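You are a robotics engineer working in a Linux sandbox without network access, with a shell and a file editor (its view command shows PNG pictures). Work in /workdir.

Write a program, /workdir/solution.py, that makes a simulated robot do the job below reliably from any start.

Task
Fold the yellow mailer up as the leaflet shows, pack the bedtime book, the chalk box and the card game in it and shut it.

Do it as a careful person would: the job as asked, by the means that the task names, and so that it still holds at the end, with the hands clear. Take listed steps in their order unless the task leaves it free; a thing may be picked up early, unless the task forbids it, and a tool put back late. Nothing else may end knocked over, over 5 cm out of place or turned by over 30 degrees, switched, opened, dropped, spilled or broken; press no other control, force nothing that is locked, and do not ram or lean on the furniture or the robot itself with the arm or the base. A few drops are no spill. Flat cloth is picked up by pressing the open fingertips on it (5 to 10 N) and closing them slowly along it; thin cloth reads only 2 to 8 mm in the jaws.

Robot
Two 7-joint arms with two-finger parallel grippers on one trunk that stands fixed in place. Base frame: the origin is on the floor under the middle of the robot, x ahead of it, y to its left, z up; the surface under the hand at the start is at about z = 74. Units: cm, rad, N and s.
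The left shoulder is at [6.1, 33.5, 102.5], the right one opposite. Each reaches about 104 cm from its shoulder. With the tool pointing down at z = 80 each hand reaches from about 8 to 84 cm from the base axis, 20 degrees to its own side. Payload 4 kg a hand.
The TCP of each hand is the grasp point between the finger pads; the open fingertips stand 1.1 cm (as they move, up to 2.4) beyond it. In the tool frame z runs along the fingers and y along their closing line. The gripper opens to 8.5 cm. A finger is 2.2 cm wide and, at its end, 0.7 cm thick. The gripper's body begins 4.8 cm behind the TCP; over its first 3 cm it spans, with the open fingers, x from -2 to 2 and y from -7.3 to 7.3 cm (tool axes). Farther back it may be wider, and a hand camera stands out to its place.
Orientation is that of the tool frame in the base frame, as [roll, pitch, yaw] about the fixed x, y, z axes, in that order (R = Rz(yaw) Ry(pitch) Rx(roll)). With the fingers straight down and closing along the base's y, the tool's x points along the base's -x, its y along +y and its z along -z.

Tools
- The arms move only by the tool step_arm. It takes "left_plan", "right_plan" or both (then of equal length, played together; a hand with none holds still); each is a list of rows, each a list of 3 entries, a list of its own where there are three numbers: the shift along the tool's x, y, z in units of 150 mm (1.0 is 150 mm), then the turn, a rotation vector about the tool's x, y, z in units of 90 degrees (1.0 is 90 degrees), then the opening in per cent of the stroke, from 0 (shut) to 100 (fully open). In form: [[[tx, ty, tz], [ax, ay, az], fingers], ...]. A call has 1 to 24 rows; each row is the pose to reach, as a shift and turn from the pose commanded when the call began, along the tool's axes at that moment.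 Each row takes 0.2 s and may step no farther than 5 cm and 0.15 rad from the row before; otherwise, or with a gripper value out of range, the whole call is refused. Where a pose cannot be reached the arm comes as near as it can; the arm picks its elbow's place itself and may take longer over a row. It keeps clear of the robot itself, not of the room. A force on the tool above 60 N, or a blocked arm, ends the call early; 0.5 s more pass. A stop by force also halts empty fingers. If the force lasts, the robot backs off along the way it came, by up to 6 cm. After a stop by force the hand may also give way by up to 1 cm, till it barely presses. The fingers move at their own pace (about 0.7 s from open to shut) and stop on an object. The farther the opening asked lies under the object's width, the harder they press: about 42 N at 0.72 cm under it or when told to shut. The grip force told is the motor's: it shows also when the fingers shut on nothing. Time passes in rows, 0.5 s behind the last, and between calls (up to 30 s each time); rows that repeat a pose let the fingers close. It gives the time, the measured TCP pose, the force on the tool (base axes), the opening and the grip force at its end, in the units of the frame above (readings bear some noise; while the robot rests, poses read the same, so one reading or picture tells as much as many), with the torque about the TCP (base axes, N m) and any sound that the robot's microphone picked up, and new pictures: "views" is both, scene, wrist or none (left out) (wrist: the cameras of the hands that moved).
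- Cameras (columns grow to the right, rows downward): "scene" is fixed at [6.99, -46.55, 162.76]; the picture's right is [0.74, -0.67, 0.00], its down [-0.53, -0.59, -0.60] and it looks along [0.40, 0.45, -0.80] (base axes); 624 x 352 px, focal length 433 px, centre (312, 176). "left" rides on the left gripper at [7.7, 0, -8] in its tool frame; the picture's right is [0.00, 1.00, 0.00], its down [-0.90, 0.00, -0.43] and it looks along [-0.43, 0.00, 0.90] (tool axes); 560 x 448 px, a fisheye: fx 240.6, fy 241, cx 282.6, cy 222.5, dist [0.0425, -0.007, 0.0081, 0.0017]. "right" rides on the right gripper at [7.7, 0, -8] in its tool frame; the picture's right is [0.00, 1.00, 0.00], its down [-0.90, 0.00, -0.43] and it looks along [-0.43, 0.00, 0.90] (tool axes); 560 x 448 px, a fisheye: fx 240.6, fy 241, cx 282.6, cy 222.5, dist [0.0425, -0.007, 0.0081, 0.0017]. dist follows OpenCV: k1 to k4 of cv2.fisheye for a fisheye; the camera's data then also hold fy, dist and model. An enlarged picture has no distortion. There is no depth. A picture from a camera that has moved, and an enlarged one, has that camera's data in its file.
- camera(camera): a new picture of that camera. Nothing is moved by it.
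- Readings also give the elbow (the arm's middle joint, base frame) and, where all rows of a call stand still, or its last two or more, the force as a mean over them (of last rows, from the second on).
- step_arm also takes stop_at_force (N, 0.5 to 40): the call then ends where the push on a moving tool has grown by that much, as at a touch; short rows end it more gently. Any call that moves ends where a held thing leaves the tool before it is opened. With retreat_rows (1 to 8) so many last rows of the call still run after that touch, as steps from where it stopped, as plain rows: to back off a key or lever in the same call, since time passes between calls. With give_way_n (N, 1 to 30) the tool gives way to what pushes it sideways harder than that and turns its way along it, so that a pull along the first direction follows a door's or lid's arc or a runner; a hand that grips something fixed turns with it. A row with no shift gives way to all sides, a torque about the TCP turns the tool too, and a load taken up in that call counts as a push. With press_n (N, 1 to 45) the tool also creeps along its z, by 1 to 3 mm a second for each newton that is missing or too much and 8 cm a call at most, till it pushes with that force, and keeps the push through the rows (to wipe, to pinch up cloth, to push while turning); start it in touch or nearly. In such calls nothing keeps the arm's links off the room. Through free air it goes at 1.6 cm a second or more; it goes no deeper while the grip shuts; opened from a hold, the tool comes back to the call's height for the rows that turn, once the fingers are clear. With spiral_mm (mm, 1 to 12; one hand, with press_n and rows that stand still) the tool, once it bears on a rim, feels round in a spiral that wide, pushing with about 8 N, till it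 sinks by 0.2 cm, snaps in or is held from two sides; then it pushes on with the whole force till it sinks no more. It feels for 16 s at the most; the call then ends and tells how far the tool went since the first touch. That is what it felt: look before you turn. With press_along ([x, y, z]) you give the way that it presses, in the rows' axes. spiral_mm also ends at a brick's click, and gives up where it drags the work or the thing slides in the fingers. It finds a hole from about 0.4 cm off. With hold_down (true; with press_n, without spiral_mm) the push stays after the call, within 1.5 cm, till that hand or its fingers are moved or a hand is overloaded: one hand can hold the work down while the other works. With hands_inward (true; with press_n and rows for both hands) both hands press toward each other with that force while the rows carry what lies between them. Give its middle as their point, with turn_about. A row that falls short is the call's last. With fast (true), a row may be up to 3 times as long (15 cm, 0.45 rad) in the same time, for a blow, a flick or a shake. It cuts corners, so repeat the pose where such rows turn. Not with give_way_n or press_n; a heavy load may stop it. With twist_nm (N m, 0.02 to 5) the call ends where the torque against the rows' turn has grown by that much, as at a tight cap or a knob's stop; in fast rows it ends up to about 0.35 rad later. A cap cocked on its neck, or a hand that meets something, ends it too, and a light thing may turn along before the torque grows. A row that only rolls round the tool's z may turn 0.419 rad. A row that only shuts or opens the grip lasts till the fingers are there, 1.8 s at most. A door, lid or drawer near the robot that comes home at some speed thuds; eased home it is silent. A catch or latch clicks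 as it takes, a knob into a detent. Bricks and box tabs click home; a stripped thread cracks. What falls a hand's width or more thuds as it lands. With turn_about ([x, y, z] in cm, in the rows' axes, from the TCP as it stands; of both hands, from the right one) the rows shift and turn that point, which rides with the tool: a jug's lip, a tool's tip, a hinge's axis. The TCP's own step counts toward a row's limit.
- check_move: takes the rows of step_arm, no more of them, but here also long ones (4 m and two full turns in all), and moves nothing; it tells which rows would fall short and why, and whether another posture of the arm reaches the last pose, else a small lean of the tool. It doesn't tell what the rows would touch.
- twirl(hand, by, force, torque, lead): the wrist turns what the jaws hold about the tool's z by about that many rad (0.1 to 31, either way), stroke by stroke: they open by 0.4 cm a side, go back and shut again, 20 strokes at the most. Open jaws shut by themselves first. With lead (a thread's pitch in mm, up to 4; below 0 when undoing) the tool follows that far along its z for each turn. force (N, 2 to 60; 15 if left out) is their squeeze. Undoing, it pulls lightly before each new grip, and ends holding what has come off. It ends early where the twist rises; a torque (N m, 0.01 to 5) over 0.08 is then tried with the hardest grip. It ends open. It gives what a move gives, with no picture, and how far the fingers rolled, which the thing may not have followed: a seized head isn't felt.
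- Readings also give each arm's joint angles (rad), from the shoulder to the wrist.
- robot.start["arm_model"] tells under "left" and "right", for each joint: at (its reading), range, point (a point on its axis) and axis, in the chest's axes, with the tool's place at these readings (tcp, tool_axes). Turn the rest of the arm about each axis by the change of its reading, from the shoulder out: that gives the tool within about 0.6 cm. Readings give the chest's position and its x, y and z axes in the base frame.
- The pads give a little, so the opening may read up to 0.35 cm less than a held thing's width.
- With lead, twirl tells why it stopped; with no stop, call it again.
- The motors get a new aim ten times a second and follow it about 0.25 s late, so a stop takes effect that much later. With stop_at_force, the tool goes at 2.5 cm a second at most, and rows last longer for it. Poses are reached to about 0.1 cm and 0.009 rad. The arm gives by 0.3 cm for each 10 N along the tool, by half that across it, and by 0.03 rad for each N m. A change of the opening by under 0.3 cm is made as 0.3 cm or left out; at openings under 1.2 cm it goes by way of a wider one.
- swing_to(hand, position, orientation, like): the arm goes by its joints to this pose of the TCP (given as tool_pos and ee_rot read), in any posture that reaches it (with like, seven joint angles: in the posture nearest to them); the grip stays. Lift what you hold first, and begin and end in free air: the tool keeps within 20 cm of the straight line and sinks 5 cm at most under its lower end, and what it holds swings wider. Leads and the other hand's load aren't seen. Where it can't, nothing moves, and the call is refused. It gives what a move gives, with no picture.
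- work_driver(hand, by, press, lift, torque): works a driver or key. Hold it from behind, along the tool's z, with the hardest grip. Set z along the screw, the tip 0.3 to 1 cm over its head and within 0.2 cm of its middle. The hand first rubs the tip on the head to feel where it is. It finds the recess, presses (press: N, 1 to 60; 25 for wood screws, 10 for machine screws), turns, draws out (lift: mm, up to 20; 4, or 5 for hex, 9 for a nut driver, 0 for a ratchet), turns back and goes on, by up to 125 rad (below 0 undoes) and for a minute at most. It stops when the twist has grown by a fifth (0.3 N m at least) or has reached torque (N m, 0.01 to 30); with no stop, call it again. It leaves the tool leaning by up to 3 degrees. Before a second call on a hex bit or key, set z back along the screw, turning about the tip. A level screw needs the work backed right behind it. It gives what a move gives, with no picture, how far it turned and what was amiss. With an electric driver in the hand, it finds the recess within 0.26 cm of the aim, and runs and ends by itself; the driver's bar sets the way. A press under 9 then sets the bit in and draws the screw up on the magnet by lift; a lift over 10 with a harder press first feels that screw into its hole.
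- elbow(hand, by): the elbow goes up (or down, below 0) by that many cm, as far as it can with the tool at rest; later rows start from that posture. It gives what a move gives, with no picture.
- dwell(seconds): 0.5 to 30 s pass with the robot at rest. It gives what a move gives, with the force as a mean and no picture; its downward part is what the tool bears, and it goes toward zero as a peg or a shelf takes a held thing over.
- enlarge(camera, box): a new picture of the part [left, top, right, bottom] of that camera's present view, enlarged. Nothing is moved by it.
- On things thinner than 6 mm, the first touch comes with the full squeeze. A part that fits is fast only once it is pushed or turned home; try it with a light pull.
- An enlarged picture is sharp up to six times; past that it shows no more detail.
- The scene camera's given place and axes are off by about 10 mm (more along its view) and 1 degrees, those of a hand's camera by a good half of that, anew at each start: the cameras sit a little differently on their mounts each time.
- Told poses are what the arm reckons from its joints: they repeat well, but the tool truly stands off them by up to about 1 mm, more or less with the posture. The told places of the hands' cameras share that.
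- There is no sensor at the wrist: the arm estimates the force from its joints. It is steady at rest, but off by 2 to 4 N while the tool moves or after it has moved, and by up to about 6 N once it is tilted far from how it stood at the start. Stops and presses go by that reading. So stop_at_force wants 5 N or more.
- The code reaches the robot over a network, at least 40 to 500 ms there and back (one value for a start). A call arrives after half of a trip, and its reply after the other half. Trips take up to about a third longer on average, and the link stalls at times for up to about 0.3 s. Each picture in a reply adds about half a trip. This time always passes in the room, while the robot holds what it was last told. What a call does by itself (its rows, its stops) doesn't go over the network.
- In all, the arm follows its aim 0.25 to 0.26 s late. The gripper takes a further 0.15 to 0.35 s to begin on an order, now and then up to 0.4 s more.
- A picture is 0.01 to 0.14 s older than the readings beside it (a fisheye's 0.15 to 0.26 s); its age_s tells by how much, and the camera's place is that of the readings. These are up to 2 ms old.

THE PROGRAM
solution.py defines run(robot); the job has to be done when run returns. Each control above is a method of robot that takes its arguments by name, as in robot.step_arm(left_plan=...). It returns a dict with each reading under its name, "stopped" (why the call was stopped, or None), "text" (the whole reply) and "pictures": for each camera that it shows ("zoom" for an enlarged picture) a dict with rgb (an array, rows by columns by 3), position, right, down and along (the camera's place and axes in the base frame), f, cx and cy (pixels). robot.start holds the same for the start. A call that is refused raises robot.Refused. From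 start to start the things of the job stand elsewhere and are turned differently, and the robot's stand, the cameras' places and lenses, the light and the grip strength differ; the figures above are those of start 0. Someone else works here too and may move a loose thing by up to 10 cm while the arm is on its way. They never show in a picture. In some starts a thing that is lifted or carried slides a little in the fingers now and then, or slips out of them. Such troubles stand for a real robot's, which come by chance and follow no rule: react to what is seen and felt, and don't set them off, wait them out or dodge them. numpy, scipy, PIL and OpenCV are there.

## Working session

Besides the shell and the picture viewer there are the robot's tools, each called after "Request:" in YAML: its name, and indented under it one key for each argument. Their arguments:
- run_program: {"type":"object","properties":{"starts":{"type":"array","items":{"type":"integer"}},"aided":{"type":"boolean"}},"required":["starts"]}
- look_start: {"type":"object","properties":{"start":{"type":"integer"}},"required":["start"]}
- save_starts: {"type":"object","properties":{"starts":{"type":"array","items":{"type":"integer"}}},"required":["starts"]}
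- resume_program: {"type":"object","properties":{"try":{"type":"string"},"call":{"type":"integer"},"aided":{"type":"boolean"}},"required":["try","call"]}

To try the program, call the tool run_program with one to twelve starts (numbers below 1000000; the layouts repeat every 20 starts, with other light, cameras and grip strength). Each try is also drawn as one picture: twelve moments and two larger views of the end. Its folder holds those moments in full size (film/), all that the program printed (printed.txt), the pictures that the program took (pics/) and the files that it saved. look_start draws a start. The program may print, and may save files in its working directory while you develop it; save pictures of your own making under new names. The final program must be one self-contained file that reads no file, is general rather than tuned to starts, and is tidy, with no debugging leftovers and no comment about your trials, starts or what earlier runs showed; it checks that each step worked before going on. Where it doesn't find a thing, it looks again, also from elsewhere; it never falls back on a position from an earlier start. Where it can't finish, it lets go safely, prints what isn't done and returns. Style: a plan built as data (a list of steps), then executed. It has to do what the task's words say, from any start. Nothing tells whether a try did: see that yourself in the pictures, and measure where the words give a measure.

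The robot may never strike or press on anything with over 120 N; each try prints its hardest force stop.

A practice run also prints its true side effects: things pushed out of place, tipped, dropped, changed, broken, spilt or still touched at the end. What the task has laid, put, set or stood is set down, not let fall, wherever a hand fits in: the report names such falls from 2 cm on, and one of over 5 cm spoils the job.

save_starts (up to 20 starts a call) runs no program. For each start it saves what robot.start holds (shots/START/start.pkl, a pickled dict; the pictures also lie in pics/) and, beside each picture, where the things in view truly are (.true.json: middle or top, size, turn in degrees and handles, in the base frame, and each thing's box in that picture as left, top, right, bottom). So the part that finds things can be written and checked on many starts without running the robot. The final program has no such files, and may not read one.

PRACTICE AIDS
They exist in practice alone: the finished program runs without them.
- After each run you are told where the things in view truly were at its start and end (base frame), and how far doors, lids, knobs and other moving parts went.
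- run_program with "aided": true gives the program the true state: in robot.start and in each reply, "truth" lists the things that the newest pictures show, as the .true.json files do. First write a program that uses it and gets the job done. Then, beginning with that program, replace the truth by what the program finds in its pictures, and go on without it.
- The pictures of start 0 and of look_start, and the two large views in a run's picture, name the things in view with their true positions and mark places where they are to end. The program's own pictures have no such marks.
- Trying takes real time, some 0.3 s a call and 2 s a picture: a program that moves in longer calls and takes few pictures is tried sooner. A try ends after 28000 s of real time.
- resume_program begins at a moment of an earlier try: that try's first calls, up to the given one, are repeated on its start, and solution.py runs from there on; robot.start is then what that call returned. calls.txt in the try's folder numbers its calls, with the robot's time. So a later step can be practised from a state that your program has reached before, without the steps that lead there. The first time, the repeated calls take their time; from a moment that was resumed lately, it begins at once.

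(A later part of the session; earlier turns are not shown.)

```bash
cd /workdir && wc -l src/*.py && cat x_drop.py
```

```text
   85 src/dev.py
  172 src/p1_core.py
  118 src/p2_model.py
  336 src/p3_eyes.py
  197 src/p4_job.py
  202 src/p5_fold.py
  162 src/p6_pack.py
   76 src/p7_close.py
   81 src/p8_plan.py
 1429 total
DROPS={'bedtime book':[-11.5],'chalk box':[-8.0],'card game':[-5]}
_put=put_in
def put_in(job,gift):
    if not DROPS.get(gift.name): return _put(job,gift)
    v=DROPS[gift.name].pop(0); arms,grip=job.arms,job.arms.aim[RIGHT].gap
    arms.go(RIGHT, shifted(arms.aim[RIGHT], 3.6 * UP, 1.5), by_box(job,(0,-26,4.5),grip,3.0),by_box(job,(0,-18,OVER_WALL),grip,3.0),by_box(job,(0,v,OVER_WALL),grip,3.0))
    arms.jaws(RIGHT,grip+1); arms.wait(1); arms.jaws(RIGHT,grip)
    raise Failed('DROP at %s'%v)
_co=carry_out
def carry_out(job,step):
    global TRIES
    TRIES=2 if step.action is pack else 1
    r=_co(job,step); job.recover(); return True
```

```bash
cd /workdir && cat src/p1_core.py src/p2_model.py
```

```text
"""Fold the yellow mailer as its leaflet shows, pack the three gifts and shut it."""
import re
from collections import namedtuple
from contextlib import suppress
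from functools import cached_property
from itertools import product

import cv2
import numpy as np
from scipy.optimize import least_squares
from scipy.spatial.transform import Rotation

HANDS = {1: "left", -1: "right"}  # a side is +1 (left) or -1 (right)
LEFT, RIGHT = 1, -1
OPEN = 8.5
UP = np.array([0.0, 0.0, 1.0])


class Failed(Exception):
    """A step did not come out as it should."""


# ---------------------------------------------------------------- geometry

def vec(*values):
    return np.array(values, float)


def unit(v):
    return np.asarray(v, float) / np.linalg.norm(v)


def cos(degrees):
    return np.cos(np.radians(degrees))


def sin(degrees):
    return np.sin(np.radians(degrees))


def turn(axis, degrees):
    return cv2.Rodrigues(unit(axis) * np.radians(degrees))[0]


def tool_axes(wrist, camera):
    """Orientation of a hand whose wrist and camera lie in these directions from its fingers."""
    z = -unit(wrist)
    x = unit(camera - z * (z @ camera))
    return np.column_stack([x, np.cross(z, x), z])


def tip_reach(gap):
    """How far the fingertips stand beyond the TCP: they swing on links as the jaws open."""
    return np.sqrt(5.715 ** 2 - (gap / 2 - 0.55) ** 2) - 3.27


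# ---------------------------------------------------------------- arms

Way = namedtuple("Way", "pos rot gap step")  # a TCP pose, the jaws' gap, cm per row to get there
STIFFNESS = 30.0  # N for each cm that the arm gives
ELBOW_OUT = [-0.3, 0.5, -1.0, 1.45, 0.45, 1.4, 2.45]  # the posture, of either arm, that all moves start from


def tip_way(point, rot, gap, step=4.0, finger=None):
    """Put the fingertips' middle at a point, or the pad of the finger that lies toward `finger`."""
    side = 0.0 if finger is None else np.sign(rot[:, 1] @ finger)
    return Way(point - rot @ vec(0, side * gap / 2, tip_reach(gap)), rot, gap, step)


class Arms:
    """Moves the hands through waypoints and keeps their latest readings."""

    def __init__(self, robot):
        self.robot = robot
        self.last = robot.start
        self.aim = {side: self.measured(side, min(self.gap(side), OPEN)) for side in HANDS}
        self.clicks = 0

    def note(self, reply):
        self.last = reply
        self.clicks += sum(line.count("click") for line in re.findall(r"heard:.*", reply["text"]))

    def read(self, side, name):
        return np.array(self.last[f"{HANDS[side]}_{name}"], float)

    def gap(self, side):
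        return float(self.read(side, "finger_gap"))

    def measured(self, side, gap):
        rot = Rotation.from_euler("xyz", self.read(side, "ee_rot")).as_matrix()
        return Way(self.read(side, "tool_pos"), rot, gap, 4.0)

    def resync(self, side):
        """Put the aim of a hand that rests in free air right, if it has drifted from the readings."""
        aim = self.aim[side]
        true = self.measured(side, aim.gap)
        if np.linalg.norm(true.pos - aim.pos) > 0.2 or abs(true.rot - aim.rot).max() > 0.012:
            self.aim[side] = true

    def rows(self, side, ways):
        rows, at = [], self.aim[side]
        for way in ways:
            twist = Rotation.from_matrix(at.rot.T @ way.rot).as_rotvec()
            count = max(1, int(np.ceil(np.linalg.norm(way.pos - at.pos) / way.step - 1e-6)),
                        int(np.ceil(np.linalg.norm(twist) / 0.14)))
            for share in np.arange(1, count + 1) / count:
                rows.append(way._replace(pos=at.pos + share * (way.pos - at.pos),
                                         rot=at.rot @ Rotation.from_rotvec(share * twist).as_matrix()))
            at = way
        return rows

    def play(self, plans, options):
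        """One call of step_arm with these rows for each side."""
        call = dict(options)
        for side, rows in plans.items():
            at = self.aim[side]
            call[f"{HANDS[side]}_plan"] = [
                [(at.rot.T @ (row.pos - at.pos) / 15).tolist(),
                 (Rotation.from_matrix(at.rot.T @ row.rot).as_rotvec() / (np.pi / 2)).tolist(),
                 float(np.clip(100 * row.gap / OPEN, 0, 100))] for row in rows]
        self.note(self.robot.step_arm(**call))
        self.aim.update({side: rows[-1] for side, rows in plans.items()})
        short = [side for side, hand in HANDS.items()
                 if self.last["stopped"] or f"{hand} hand out of reach" in self.last["text"]]
        for side in short:
            self.aim[side] = self.measured(side, self.aim[side].gap)
        return not short

    def move(self, paths, carrying=False, **options):
        """Play {side: waypoints} together. Returns False if the robot stopped short.

        The robot also stops when a flap that the fingers merely touched leaves them;
        unless something is being carried, the path then goes on from that row."""
        while any(paths.values()):
            paths = {side: self.rows(side, ways) for side, ways in paths.items() if ways}
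            done = min(24, max(len(rows) for rows in paths.values()))
            idle = {side: [way] for side, way in self.aim.items() if side not in paths}
            if not self.play({side: (rows + [rows[-1]] * 24)[:done] for side, rows in paths.items()}, options):
                let_go = re.search(r"row (\d+).*left the tool", self.last["stopped"] or "")
                if carrying or not let_go:
                    return False
                if idle:
                    self.play(idle, {})
                done = int(let_go.group(1)) - 1
            paths = {side: rows[done:] for side, rows in paths.items()}
        return True

    def go(self, side, *ways, **options):
        self.together({side: ways}, **options)

    def together(self, paths, **options):
        if not self.move(paths, **options):
            raise Failed(self.last["stopped"] or "a pose was out of reach")

    def swing(self, side, way):
        orientation = Rotation.from_matrix(way.rot).as_euler("xyz").tolist()
        self.note(self.robot.swing_to(hand=HANDS[side], position=way.pos.tolist(), orientation=orientation,
                                      like=ELBOW_OUT))
        self.aim[side] = way._replace(gap=self.aim[side].gap)
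        self.resync(side)

    def bear_down(self, side, force):
        """Lower a hand that rests on something till it presses about this hard."""
        for _ in range(3):
            at, depth = self.aim[side], (force - self.read(side, "force")[2]) / STIFFNESS
            self.go(side, at._replace(pos=at.pos - np.clip(depth, 0, 0.4) * UP, step=0.15))

    def jaws(self, side, gap):
        self.go(side, self.aim[side]._replace(gap=gap))

    def wait(self, seconds):
        self.note(self.robot.dwell(seconds=seconds))


# ---------------------------------------------------------------- the mailer

# The mailer's frame: origin under the middle of its base, u toward the lid, v to the left, z up.
# A panel hangs on its parent by a crease through `hinge` and lies flat in the direction `out`.
Panel = namedtuple("Panel", "parent hinge out outline")
CARD = 0.3
TABLE = 74.0


def mirrored(half):
    return half + [(u, -v) for u, v in reversed(half)]


def blank():
    panels = {
        "base": Panel(None, (0, 0), (1, 0), mirrored([(-6.15, 9.83), (6.15, 9.83)])),
        "front": Panel("base", (-6.15, 0), (-1, 0), mirrored([(-13.45, 9.5), (-6.15, 9.5)])),
        "back": Panel("base", (6.15, 0), (1, 0), mirrored([(6.15, 9.5), (13.45, 9.5)])),
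        "lid": Panel("back", (13.45, 0), (1, 0), mirrored([(13.45, 8.7), (25.39, 8.7)])),
        "tuck": Panel("lid", (25.39, 0), (1, 0),
                      mirrored([(25.39, 8.25), (30.3, 8.25), (31.6, 7.75), (32.15, 6.4)])),
    }
    ear = [(6.45, 9.5), (6.45, 15.13), (11.9, 15.13), (13.15, 12.7), (13.15, 9.5)]
    wing = [(13.75, 8.7), (13.95, 10.2), (14.7, 11.8), (16.3, 13.55), (18.5, 15.05), (22.5, 15.05),
            (24.9, 8.7)]
    for side, hand in HANDS.items():
        for name, parent, hinge, outline in [
            ("front ear", "front", (-6.15, 9.5), [(-u, v) for u, v in ear]),
            ("back ear", "back", (6.15, 9.5), ear),
            ("wing", "lid", (13.45, 8.7), wing),
            ("outer", "base", (0, 9.83), [(-6.25, 9.83), (-6.25, 17.12), (6.25, 17.12), (6.25, 9.83)]),
            ("top", f"{hand} outer", (0, 17.12), [(-5.9, 17.12), (-5.9, 17.82), (5.9, 17.82), (5.9, 17.12)]),
            ("inner", f"{hand} top", (0, 17.82), [(-5.9, 17.82), (-5.75, 24.95), (5.75, 24.95), (5.9, 17.82)]),
        ]:
            panels[f"{hand} {name}"] = Panel(parent, (hinge[0], side * hinge[1]), (0, side),
                                             [(u, side * v) for u, v in outline])
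    return panels


PANELS = blank()


class Crease(namedtuple("Crease", "point out up")):
    """A crease in the room: its flap points along `out` when flat and along `up` at 90 degrees."""

    def toward(self, angle):
        return self.out * cos(angle) + self.up * sin(angle)

    def at(self, angle, radius, behind=0.0):
        """A point of the flap at this angle, or `behind` its outer face."""
        return self.point + self.toward(angle) * radius + self.toward(angle - 90) * behind

    def moved(self, shift):
        return self._replace(point=self.point + shift)


class Mailer:
    """Where the mailer lies and how far each crease is folded (degrees)."""

    def __init__(self, origin, yaw, angles=()):
        self.origin, self.yaw = np.array(origin, float), yaw
        self.angles = dict.fromkeys(PANELS, 0.0)
        self.angles.update(angles)

    @property
    def rot(self):
        return turn(UP, self.yaw)

    def along(self, u, v, z):
        return self.rot @ vec(u, v, z)

    def at(self, u, v, z):
        return self.origin + self.along(u, v, z)

    def folded(self, angles):
        return Mailer(self.origin, self.yaw, {**self.angles, **angles})

    def changed(self, change, creases=()):
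        """Shifted in x and y, turned, and folded further at these creases, by the values in `change`."""
        angles = {name: self.angles[name] + by for name, by in zip(creases, change[3:])}
        return Mailer(self.origin + vec(*change[:2], 0), self.yaw + change[2], {**self.angles, **angles})

    def frames(self):
        """For each panel, the rotation and shift that take its flat points (u, v, 0) into the room."""
        frames = {"base": (self.rot, self.origin + UP * CARD / 2)}
        for name, panel in PANELS.items():
            if panel.parent:
                rot, shift = frames[panel.parent]
                fold = turn((panel.out[1], -panel.out[0], 0), self.angles[name])
                hinge = vec(*panel.hinge, 0)
                frames[name] = (rot @ fold, shift + rot @ (hinge - fold @ hinge))
        return frames

    def crease(self, name):
        panel = PANELS[name]
        rot, shift = self.frames()[panel.parent]
        return Crease(rot @ vec(*panel.hinge, 0) + shift, rot @ vec(*panel.out, 0), rot[:, 2])


# ---------------------------------------------------------------- the gifts

# A gift's cover has one colour, with paler marks on it: a field, the picture in that, and the title.
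Gift = namedtuple("Gift", "name size colour marks")
Colour = namedtuple("Colour", "hue spread least_saturation")
Mark = namedtuple("Mark", "middle size corner_radius paleness")
BOOK = Gift("bedtime book", (7.85, 5.55), Colour(274, 35, 0.02), (
    Mark((0.92, 0), (4.9, 3.9), 1.95, 1), Mark((0.9, -0.4), (2.2, 1.3), 0.6, -0.5),
    Mark((-2.75, 0), (0.7, 4.6), 0, 0.4)))
CHALK = Gift("chalk box", (9.2, 4.8), Colour(175, 35, 0.03), (
    Mark((0, -0.91), (8.26, 2.42), 0.5, 1), Mark((0, -0.91), (7.5, 1.8), 0, -0.3),
    Mark((0, 1.3), (6.6, 1.2), 0, 0.3)))
CARDS = Gift("card game", (8.8, 5.6), Colour(20, 28, 0.36), (
    Mark((0, -1.05), (7.84, 2.76), 0.5, 1), Mark((1.3, -1.1), (4.4, 1.5), 0, -0.5),
    Mark((0, 1.6), (7.4, 1.0), 0, 0.3)))
GIFTS = (BOOK, CHALK, CARDS)
THICK = 1.6
```

```bash
cd /workdir && cat src/p3_eyes.py src/p4_job.py
```

```text
# ---------------------------------------------------------------- seeing

WELL_SEEN, CLEARLY_SEEN = 0.7, 0.88  # the agreement at which the mailer counts as found, and ends the search
FAIR_MATCH, GOOD_MATCH = 0.45, 0.6  # the likeness at which a gift is worth a closer look, and counts as found


def sample(image, pixels):
    """The image's values at these pixels (any shape, ending in 2); 0 outside it."""
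    grid = pixels.reshape(-1, pixels.shape[-2], 2).astype(np.float32)
    return cv2.remap(image, grid, None, cv2.INTER_LINEAR).reshape(pixels.shape[:-1] + image.shape[2:])


class View:
    """A hand camera's picture. `mount` corrects the camera's told place: a shift, then a turn."""

    def __init__(self, picture, mount):
        self.picture, self.mount = picture, mount
        self.told = np.column_stack([picture[axis] for axis in ("right", "down", "along")])
        rgb = cv2.GaussianBlur(np.asarray(picture["rgb"], np.float32), (0, 0), 0.7)
        light = rgb.max(2)
        grey = (light - rgb.min(2) < 0.3 * light) & (light > 30)
        white = np.median(rgb[grey & (light >= np.percentile(light[grey], 60))], 0)
        self.rgb = rgb / white
        light = self.rgb.max(2)
        self.chroma = self.rgb[..., :2].min(2) - self.rgb[..., 2]
        yellowness = self.chroma / (light + 0.05)
        vivid = yellowness[(yellowness > 0.33) & (light > 0.5)]
        share = np.interp(light, (0.85, 1.05), (0.72, 0.45))  # bright light bleaches the card
        least = np.maximum(share * (np.median(vivid) if vivid.size else 0.6), 0.31)
        yellow = (yellowness > least) & (light > 0.12)
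        other = (yellowness < 0.65 * least) & (light > 0.4)  # what is dark may be a hand that hides the card
        self.yellow = np.float32(yellow) - other

    @cached_property
    def edges(self):
        """For each pixel, the direction of the edge there (at twice its angle) times its clearness, 0 to 1."""
        shade = np.log(self.rgb[..., 1] + 0.05)
        x, y = cv2.Scharr(shade, -1, 1, 0, scale=1 / 32), cv2.Scharr(shade, -1, 0, 1, scale=1 / 32)
        tensor = cv2.GaussianBlur(np.dstack([x * x - y * y, 2 * x * y, x * x + y * y]), (0, 0), 0.8)
        return tensor[..., :2] / (tensor[..., 2:] + 0.06 ** 2)

    @cached_property
    def bare(self):
        """1 on the white table and the card, -1 on other things, 0 where it is too dark to tell."""
        light = self.rgb.max(2)
        white = (self.rgb.min(2) > 0.78 * light) & (light > 0.4)
        return np.float32(np.where(white | (self.yellow > 0), 1, np.where(light > 0.3, -1, 0)))

    def tints(self, colour):
        """How clearly each pixel has this colour, 0 to 1, and how pale it is."""
        hue, saturation, light = cv2.split(cv2.cvtColor(self.rgb, cv2.COLOR_RGB2HSV))
        strength = (1 - abs(hue - colour.hue) / colour.spread) * saturation * np.minimum(light / 0.75, 1)
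        return np.clip((strength - colour.least_saturation) / 0.15, 0, 1), -np.log(saturation + 0.1)

    def edge_match(self, pixels, normals):
        """How clearly an edge with each of these normals runs through each of these pixels."""
        x, y = normals[..., 0], normals[..., 1]
        return (sample(self.edges, pixels) * np.stack([x * x - y * y, 2 * x * y], -1)).sum(-1)

    def pose(self):
        return self.picture["position"] + self.told @ self.mount[:3], self.told @ cv2.Rodrigues(self.mount[3:])[0]

    def pixels(self, points):
        lens, (origin, axes) = self.picture, self.pose()
        seen = (points - origin) @ axes
        radius = np.hypot(seen[..., 0], seen[..., 1]) + 1e-9
        angle = np.minimum(np.arctan2(radius, seen[..., 2]), 1.7)
        bent = angle * np.polyval([*lens["dist"][::-1], 1], angle ** 2)
        return seen[..., :2] * (bent / radius)[..., None] * (lens["f"], lens["fy"]) + (lens["cx"] - 0.5, lens["cy"] - 0.5)


def edge_points():
    """Points along the edges of all panels: each one's panel, flat place and outward direction."""
    points = []
    for index, panel in enumerate(PANELS.values()):
        corners = np.array([(u, v, 0) for u, v in panel.outline])
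        following = np.roll(corners, -1, 0)
        sense = np.sign(np.cross(corners, following)[:, 2].sum())
        for a, b in zip(corners, following):
            count = int(np.ceil(np.linalg.norm(b - a) / 0.6))
            points += [(index, a + (b - a) * (k + 0.5) / count, sense * np.cross(unit(b - a), UP)) for k in range(count)]
    return map(np.array, zip(*points))


EDGE_PANEL, EDGE_FLAT, EDGE_OUTWARD = edge_points()
EDGE_SPLITS = np.flatnonzero(np.diff(EDGE_PANEL)) + 1


def edge_pixels(frames, view, beyond=0.0):
    """Where a view shows the edge points, or points that many cm beyond them."""
    rot, shift = (np.array(part)[EDGE_PANEL] for part in zip(*frames.values()))
    return view.pixels(np.einsum("nij,nj->ni", rot, EDGE_FLAT + beyond * EDGE_OUTWARD) + shift)


def edge_normals(pixels):
    ahead = np.vstack([np.roll(p, -1, 0) - np.roll(p, 1, 0) for p in np.split(pixels, EDGE_SPLITS)])
    return ahead[:, ::-1] * (1, -1) / (np.linalg.norm(ahead, axis=1)[:, None] + 1e-9)


def silhouette(pixels, view):
    mask = np.zeros(view.yellow.shape, np.uint8)
    for polygon in np.split(np.int32(pixels * 16), EDGE_SPLITS):
        cv2.fillPoly(mask, [polygon], 1, shift=4)
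    return mask


def overlap(box, views):
    """The yellow under the mailer's silhouette, less the other colours there, in square cm."""
    frames, total = box.frames(), 0.0
    for view in views:
        mask = silhouette(edge_pixels(frames, view), view)
        pixel_size = (view.picture["position"][2] - TABLE) / view.picture["f"]
        total += cv2.mean(view.yellow, mask)[0] * cv2.countNonZero(mask) * pixel_size ** 2
    return total


Rim = namedtuple("Rim", "shown found normals pixels")


def find_rim(box, view, reach):
    """For the edge points on the silhouette, the place within `reach` pixels where the yellow ends."""
    frames = box.frames()
    pixels = edge_pixels(frames, view)
    normals = edge_normals(pixels)
    normals *= np.sign((normals * (edge_pixels(frames, view, 0.1) - pixels)).sum(1))[:, None]
    steps = np.arange(-reach, reach + 0.1, 0.5)

    def across(image, offsets):
        return sample(image, pixels[:, None] + np.reshape(offsets, (-1, 1)) * normals[:, None])

    free = across(np.float32(silhouette(pixels, view)), (2, 3.5, 5)).max(1) < 0.3
    drop = across(view.chroma, steps - 1) - across(view.chroma, steps + 1)
    ends = (across(view.yellow, steps - 2) > 0.5) & (across(view.yellow, steps + 2.5) < 0.5)
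    best = np.argmax(drop * ends * (1 - 0.4 * abs(steps) / reach), 1)[:, None]
    peak = np.maximum(drop - 0.6 * np.take_along_axis(drop, best, 1), 0) * (abs(steps - steps[best]) < 1.6)
    offsets = (peak * steps).sum(1) / (peak.sum(1) + 1e-9)
    found = free & ((drop * ends).max(1) > 0.06)
    shown = free & (abs(across(view.yellow, (-3, 3))).min(1) > 0.5)
    return Rim(shown, found, normals[found], (pixels + offsets[:, None] * normals)[found])


def rim_errors(box, views, rims):
    frames = box.frames()
    return np.concatenate([((edge_pixels(frames, view)[rim.found] - rim.pixels) * rim.normals).sum(1)
                           for view, rim in zip(views, rims)])


def agreement(box, views):
    """The share of the silhouette in sight along which the yellow ends within two pixels."""
    rims = [find_rim(box, view, 2) for view in views]
    return sum((rim.found & rim.shown).sum() for rim in rims) / (sum(rim.shown.sum() for rim in rims) + 10)


def climb(score, steps, rounds):
    """Look for the changes that give the highest score, one at a time, in ever smaller steps."""
    change = np.zeros(len(steps))
    best = score(change)
    for scale in rounds:
        for step in np.vstack([np.diag(steps), -np.diag(steps)]) * scale:
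            while (tried := score(change + step)) > best:
                change, best = change + step, tried
    return change


def place_roughly(guess, views):
    """Slide and turn a guess onto the yellow."""
    return guess.changed(climb(lambda change: overlap(guess.changed(change), views), vec(1, 1, 4), (3, 2, 1, 1, 0.5, 0.25)))


def fold_roughly(guess, views, creases):
    """Fold a guess that lies nearly right onto the yellow, at those of these creases that move much of it."""
    creases = [name for name in creases if not name.endswith(("ear", "wing"))]

    def changed(change):
        return guess.changed(np.roll(change, 3), creases)

    def score(change):
        return overlap(changed(change), views) - 0.15 * abs(change[:-3]).sum()

    return changed(climb(score, vec(*[6] * len(creases), 0.5, 0.5, 2), (2, 1, 1, 0.5, 0.5, 0.25, 0.25)))


def fit_rim(guess, views, creases=(), mounts=()):
    """Fit the mailer's place, these creases and these camera mounts to the rim of the yellow."""
    count = 3 + len(creases)
    spread = np.array([30, 30, 90] + [6] * len(creases) + [0.5, 0.5, 0.5, 0.01, 0.01, 0.01] * len(mounts))
    change = np.zeros(len(spread))

    def changed(change):
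        for mount, value in zip(mounts, (change * spread)[count:].reshape(-1, 6)):
            mount[:] = value
        return guess.changed(change * spread, creases)

    for reach in (14, 7, 4, 2.5) if mounts else (7, 4, 2.5):
        rims = [find_rim(changed(change), view, reach) for view in views]
        change = least_squares(lambda change: np.r_[rim_errors(changed(change), views, rims), change], change,
                               loss="cauchy", f_scale=reach / 4, x_scale="jac", max_nfev=8).x
    return changed(change)


def flap_angle(box, view, name):
    """The fold of a flap that shows only against other card, from its edges."""
    panel = PANELS[name]
    free = (EDGE_PANEL == list(PANELS).index(name)) & ((EDGE_FLAT[:, :2] - panel.hinge) @ panel.out > 1.5)

    def match(angle):
        pixels = edge_pixels(box.folded({name: angle}).frames(), view)
        faintness = 1.8 if angle > 65 else 1  # against card, an edge shows less than against the table
        return faintness * np.maximum(view.edge_match(pixels[free], edge_normals(pixels)[free]), 0).mean()

    return max(range(-40, 125), key=match)


def loose_creases(box, moving):
    """The creases that show in the silhouette and may stand otherwise than this."""
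    angles = box.angles
    loose = {name for name in PANELS if angles[name] or name in moving}
    if angles["back"]:
        loose |= {"lid", "tuck", "left wing", "right wing"}
    for hand in HANDS.values():
        loose -= {f"{hand} {flap}" for flap in ("front ear", "back ear", "wing") if angles[f"{hand} {flap}"] > 70}
        if angles[f"{hand} inner"] > 90:
            loose -= {"front", "back", f"{hand} outer", f"{hand} top", f"{hand} inner"}
    return sorted(loose)


def track(box, folds, views):
    """Find the mailer near where it was, with these folds made in full, in part or not at all."""
    shapes = [box.folded({name: box.angles[name] + share * (angle - box.angles[name]) for name, angle in folds.items()})
              for share in ((1, 0.66, 0.33, 0) if folds else (1,))]
    creases = [loose_creases(shape, folds) for shape in shapes]

    def placed(shape, shifts):
        return max((place_roughly(shape.changed(shift), views) for shift in shifts),
                   key=lambda guess: overlap(guess, views), default=shape)

    best, seen = 0.0, None
    for shifts in ([], [(0, 0, 0)], list(product((-7, 7), (-7, 7), (-20, 20)))):
        rough = [fold_roughly(placed(shape, shifts), views, loose) for shape, loose in zip(shapes, creases)]
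        likeliest = np.argmax([overlap(guess, views) - 2 * rank for rank, guess in enumerate(rough)])
        for rank in sorted({0, likeliest}):
            fit = fit_rim(rough[rank], views, creases[rank])
            if (share := agreement(fit, views)) > best:
                best, seen = share, fit
        if best > CLEARLY_SEEN:
            break
    if best < WELL_SEEN:
        raise Failed("the mailer is not to be seen in the shape it should have")
    return seen


Spot = namedtuple("Spot", "match middle heading")


def level_grid(middle, heading, size, cell):
    """A level field of points, `cell` apart; its first axis runs along the heading."""
    u, v = np.meshgrid(*[(np.arange(n) - (n - 1) / 2) * cell for n in np.round(np.divide(size, cell))], indexing="ij")
    return middle + np.dstack([u, v, 0 * u]) @ turn(UP, heading).T


def search(view, layers, cell, middle, radius, headings):
    """For each heading, the place level with `middle` and within `radius` of it that is most like some patterns.

    `layers` pairs images of the view with their patterns."""
    def likeness(image, pattern, heading, count):
        grid = level_grid(middle, heading, cell * np.add(pattern.shape, count - 1), cell)
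        grain = 0.15 * (-1) ** np.indices(grid.shape[:2]).sum(0)  # keeps faint likenesses from counting
        return cv2.matchTemplate(np.float32(sample(image, view.pixels(grid)) + grain), pattern, cv2.TM_CCOEFF_NORMED)

    spots = []
    for heading in headings:
        places = level_grid(middle, heading, [2 * radius + cell] * 2, cell)
        matches = np.mean([likeness(*layer, heading, len(places)) for layer in layers], 0)
        spots.append(Spot(matches.max(), places.reshape(-1, 3)[matches.argmax()], heading))
    return spots


def best_of(spots):
    return max(spots, key=lambda spot: spot.match)


def find_blank(views):
    """Find the flat blank anywhere on the table, roughly."""
    pattern, middle = np.zeros((53, 57), np.float32), vec(9, 0)
    for panel in PANELS.values():
        cv2.fillPoly(pattern, [np.int32((panel.outline - middle + (26, 28))[:, ::-1] * 16)], 1, shift=4)
    spot = best_of(best_of(search(view, [(view.yellow, pattern)], 1.0, vec(55, 0, TABLE), 45, range(-180, 180, 8)))
                   for view in views)
    if spot.match < 0.5:
        raise Failed("the mailer is not to be seen")
    return place_roughly(Mailer(spot.middle - turn(UP, spot.heading) @ vec(*middle, 0), spot.heading), views)


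def table_limits(views, box):
    """The x of the table's near edge, and the y up to which things stand to the right of the blank."""
    grid = level_grid(vec(50, 0, TABLE), 0, (80, 100), 0.5)
    x, y = grid[..., 0], grid[..., 1]
    bare = sum(sample(view.bare, view.pixels(grid)) for view in views)
    edge = x[np.argmax((bare > 0).mean(1) > 0.5), 0]
    things = cv2.morphologyEx(np.uint8(bare < 0), cv2.MORPH_OPEN, np.ones((5, 5))) > 0
    return edge, y[things & (x > edge + 3) & (x < edge + 42) & (y < box.origin[1])].max(initial=-50)


def cover(gift, cell):
    """A gift seen from above: the pattern of its colour, with a margin round it, and that of its pale marks."""
    def drawn(marks, margin):
        points, pattern = level_grid(np.zeros(3), 0, np.add(gift.size, 2 * margin), cell)[..., :2], 0
        for middle, size, radius, value in marks:
            over = abs(points - middle) - np.divide(size, 2) + radius
            distance = np.linalg.norm(np.maximum(over, 0), axis=2) + np.minimum(over.max(2), 0) - radius
            pattern += value * np.clip(0.5 - distance / (1.5 * cell), 0, 1)
        return np.float32(pattern)

    return drawn([Mark((0, 0), gift.size, 0, 1)], 0.8) - drawn(gift.marks[:1], 0.8), drawn(gift.marks, 0)


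def find_gift(view, gift, near, radius, rise=0.0):
    """The likeliest spot of a gift's top face within `radius` of a point. `rise`: how unsure its height is."""
    tints = view.tints(gift.colour)
    coarse, fine = (list(zip(tints, cover(gift, cell))) for cell in (0.35, 0.1))

    def refined(spot):
        ways = vec((1, 0, 0), (0, 1, 0), unit(view.pose()[0] - spot.middle))

        def moved(change):
            middle = spot.middle + change[:3] @ ways
            tried = search(view, fine, 0.1, middle, 0, [spot.heading + change[3]])[0]
            return tried if abs(middle[2] - near[2]) <= rise + 0.01 else tried._replace(match=0)

        return moved(climb(lambda change: moved(change).match, vec(0.2, 0.2, 0.4, 3), (1, 1, 0.5, 0.5, 0.25)))

    spots = [spot for height in {-0.6 * rise, 0, 0.6 * rise}
             for spot in search(view, coarse, 0.35, near + height * UP, radius, range(0, 360, 8))]
    return best_of(map(refined, sorted(spots, key=lambda spot: spot.match)[-6:]))


# ---------------------------------------------------------------- hands and eyes together

SET_TIME = 6.0  # seconds for which a fold is held; card keeps about 0.6 of a held fold
SHOULDER, ARM_REACH, HAND_LENGTH = vec(6.1, 33.5, 102.5), 71.0, 33.0


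def backed_off(way, distance, step=4.0):
    return way._replace(pos=way.pos - distance * way.rot[:, 2], step=step)


def shifted(way, shift, step=4.0):
    return way._replace(pos=way.pos + shift, step=step)


def downward(side, point, heading, gap, step=4.0):
    """The fingers down at a point, with the camera toward `heading`, leaning as far as the arm's reach needs."""
    inward = SHOULDER * (1, side, 1) - point - HAND_LENGTH * UP
    lean = max(np.linalg.norm(inward) - ARM_REACH, 0) / HAND_LENGTH
    rot = tool_axes(UP + lean * unit(inward), vec(cos(heading), sin(heading), 0))
    return tip_way(point + abs(rot[2, 1]) * gap / 2 * UP, rot, gap, step)


class Job:
    """The robot, what it knows of the mailer, and the small moves that the steps are made of."""

    def __init__(self, robot):
        self.robot, self.arms = robot, Arms(robot)
        self.mounts = {side: np.zeros(6) for side in HANDS}
        self.posts = {}  # where each hand last went to watch from
        self.box = None  # the mailer as last seen
        self.work_place = None
        self.folds, self.pending = {}, {}  # the planned folds: those made, and those under way
        self.holding = None  # the grip that steadies the mailer, and its side
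        self.attempt = 0

    def axes(self, wrist, camera):
        return tool_axes(self.box.along(*wrist), self.box.along(*camera))

    def tip(self, place, rot, gap, step=4.0):
        return tip_way(self.box.at(*place), rot, gap, step)

    def parked(self, side):
        """Beside and above the mailer, out of every flap's way, with the camera on it."""
        return self.tip((-2, 23 * side, 27), self.axes((0, side * 1.1, 1), (0, -side, 0)), OPEN)

    def post(self, paths):
        """Send hands along these paths, to watch from their ends."""
        self.arms.together(paths)
        for side in paths:
            self.arms.resync(side)
            self.posts[side] = self.arms.aim[side].pos

    def overlook(self, x):
        """Post each hand high over its half of the table, with its elbow out."""
        ways = {side: tip_way(vec(x, 2 + 21 * side, TABLE + 30), tool_axes(UP, vec(-1, 0, 0)), OPEN) for side in HANDS}
        for side, way in ways.items():
            with suppress(self.robot.Refused):
                self.arms.swing(side, way)
        self.post({side: [way] for side, way in ways.items()})

    def park(self, side, *before):
        self.post({side: [*before, self.parked(side)]})

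    def watching(self):
        return [side for side, post in self.posts.items() if np.linalg.norm(self.arms.aim[side].pos - post) < 1]

    def view(self, side):
        return View(self.robot.camera(camera=HANDS[side])["pictures"][HANDS[side]], self.mounts[side])

    def look(self, sides=()):
        """See the mailer anew, from these hands or those that watch. Returns the views, by side."""
        views = {side: self.view(side) for side in sides or self.watching()}
        self.box = track(Mailer(self.box.origin, self.box.yaw, self.folds), self.pending, list(views.values()))
        return views

    def has_moved(self, sides=()):
        """Whether the mailer lies elsewhere than it was last seen."""
        before = self.box
        self.look(sides)
        if np.linalg.norm(self.box.origin - before.origin) < 0.8 and abs(self.box.yaw - before.yaw) < 3:
            self.box = before
        return self.box is not before

    def approach(self, paths):
        """Bring hands up to the mailer, and make sure that it is still there."""
        self.arms.together(paths)
        if self.has_moved():
            raise Failed("the mailer has moved")

    def pinch(self, side):
        self.arms.jaws(side, 0)
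        if not 0.12 < self.arms.gap(side) < 0.8:
            raise Failed(f"the {HANDS[side]} jaws have not got the card")

    def hold(self, holding):
        """Steady the mailer with this grip and hand, or with none."""
        if holding != self.holding and self.holding:
            grip, side = self.holding
            self.let_go(side, 1.6 if grip is by_tuck else 3.5)
            self.holding = None
            self.look()
        if holding != self.holding:
            grip, side = holding
            grip(self, side)
            self.holding = holding
            self.look()

    def let_go(self, side, gap):
        self.arms.jaws(side, gap)
        self.park(side, backed_off(self.arms.aim[side], 9, 2.5))

    def clear_hands(self):
        """Take both hands out of whatever they were doing, the steadying one last."""
        holder = self.holding and self.holding[1]
        self.holding = None
        for side in sorted(set(HANDS) - set(self.watching()), key=lambda side: side == holder):
            opened = self.arms.aim[side]._replace(gap=min(self.arms.gap(side) + 2, OPEN))
            away = backed_off(opened, 12, 2.0)
            self.arms.move({side: [opened]})
            self.arms.move({side: [away] if away.pos[2] < TABLE + 36 else []})

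    def recover(self):
        """Clear the hands and find the mailer again, from above if it doesn't show from beside."""
        self.clear_hands()
        if self.work_place is not None:
            try:
                self.post({side: [self.parked(side)] for side in HANDS})
                self.look()
            except Failed:
                self.overlook(44)
                if not self.folds:
                    self.box = find_blank([self.view(side) for side in HANDS])
                self.look()

    def pin(self, side, u, v, gap, lean):
        """Pin the blank to the table with both fingertips."""
        rot = self.axes((0, side * sin(lean), cos(lean)), (0, -side, 0))
        touch = CARD + 1.1 * sin(lean)
        near = self.tip((u, v, touch + 1), rot, gap, 2.0)
        return [backed_off(near, 8), near, self.tip((u, v, touch - 1.6), rot, gap, 0.6)]

    def unpin(self, side):
        up = shifted(self.arms.aim[side], 2.3 * UP, 1.0)
        return [up, backed_off(up, 8, 3.0)]

    def lift_edge(self, side, crease, length, camera):
        """Raise a flap that lies flat: the back of a finger bears on its edge and takes it along.

        A first, low lift leaves the edge off the table, so that the second gets a deeper hold."""
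        rot = tool_axes(crease.toward(90), self.box.along(*camera))

        def nail(angle, radius, height, step):
            return tip_way(crease.at(angle, radius) + 0.75 * crease.out + (height - CARD / 2) * UP, rot, 0, step)

        clear = length + 1.2
        for bearing, top in ((length - 1.4, 32), (length - 0.9, 56)):
            self.arms.go(side, nail(0, clear + 1, 6, 4.0), nail(0, clear, 0.8, 2.0), nail(0, clear, -0.3, 0.5),
                         nail(0, bearing, -0.3, 0.4))
            self.arms.go(side, *[nail(angle, bearing, -0.3, 0.4) for angle in np.linspace(6, top, 6)])
            self.arms.wait(SET_TIME / 2)
            self.arms.go(side, nail(0.6 * top, length, -0.3, 1.5), nail(0.3 * top, clear + 1, 0, 1.5))


def behind(crease, angle, length, overlap, rot, step=1.5):
    """Shut fingers, turned as given, against the outer face of a flap, `overlap` in from its far edge."""
    wrist = -rot[:, 2]
    slope = max(angle, np.degrees(np.arctan2(wrist @ crease.up, wrist @ crease.out)))
    normal = crease.toward(slope - 90)
    corners = vec((1.1, 0.75, 0), (0.8, 1.3, -0.5))
    stand_off = max(corners[:, :2] @ abs(normal @ rot)[:2] - corners[:, 2] * (normal @ rot)[2]) + CARD / 2
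    return tip_way(crease.at(angle, length) - overlap * crease.toward(slope) + stand_off * normal, rot, 0.0, step)


def by_front(job, side):
    """Grip the front wall from above."""
    around = job.tip((-6.15, 3.5 * side, 4.9), job.axes((0, side * sin(40), cos(40)), (0, -side, 0)), 5.0, 1.5)
    job.approach({side: [shifted(around, 6 * UP)]})
    job.arms.go(side, around)
    job.pinch(side)


def on_tuck(box, side, gap, step=2.0):
    """The jaws round the end of the tuck flap."""
    crease, angle, outward = box.crease("tuck"), box.angles["tuck"], box.along(0, side, 0)
    rot = tool_axes(outward + 0.55 * crease.toward(angle), -side * crease.toward(angle))
    return tip_way(crease.at(angle, 3.5) + 5.4 * outward, rot, gap, step)


def by_tuck(job, side):
    """Grip the tuck flap and bear down on the standing lid with it."""
    around = on_tuck(job.box, side, 3.0)
    job.approach({side: [backed_off(around, 10)]})
    job.arms.go(side, around)
    job.pinch(side)
    job.arms.go(side, shifted(job.arms.aim[side], -0.4 * UP, 0.2))
```

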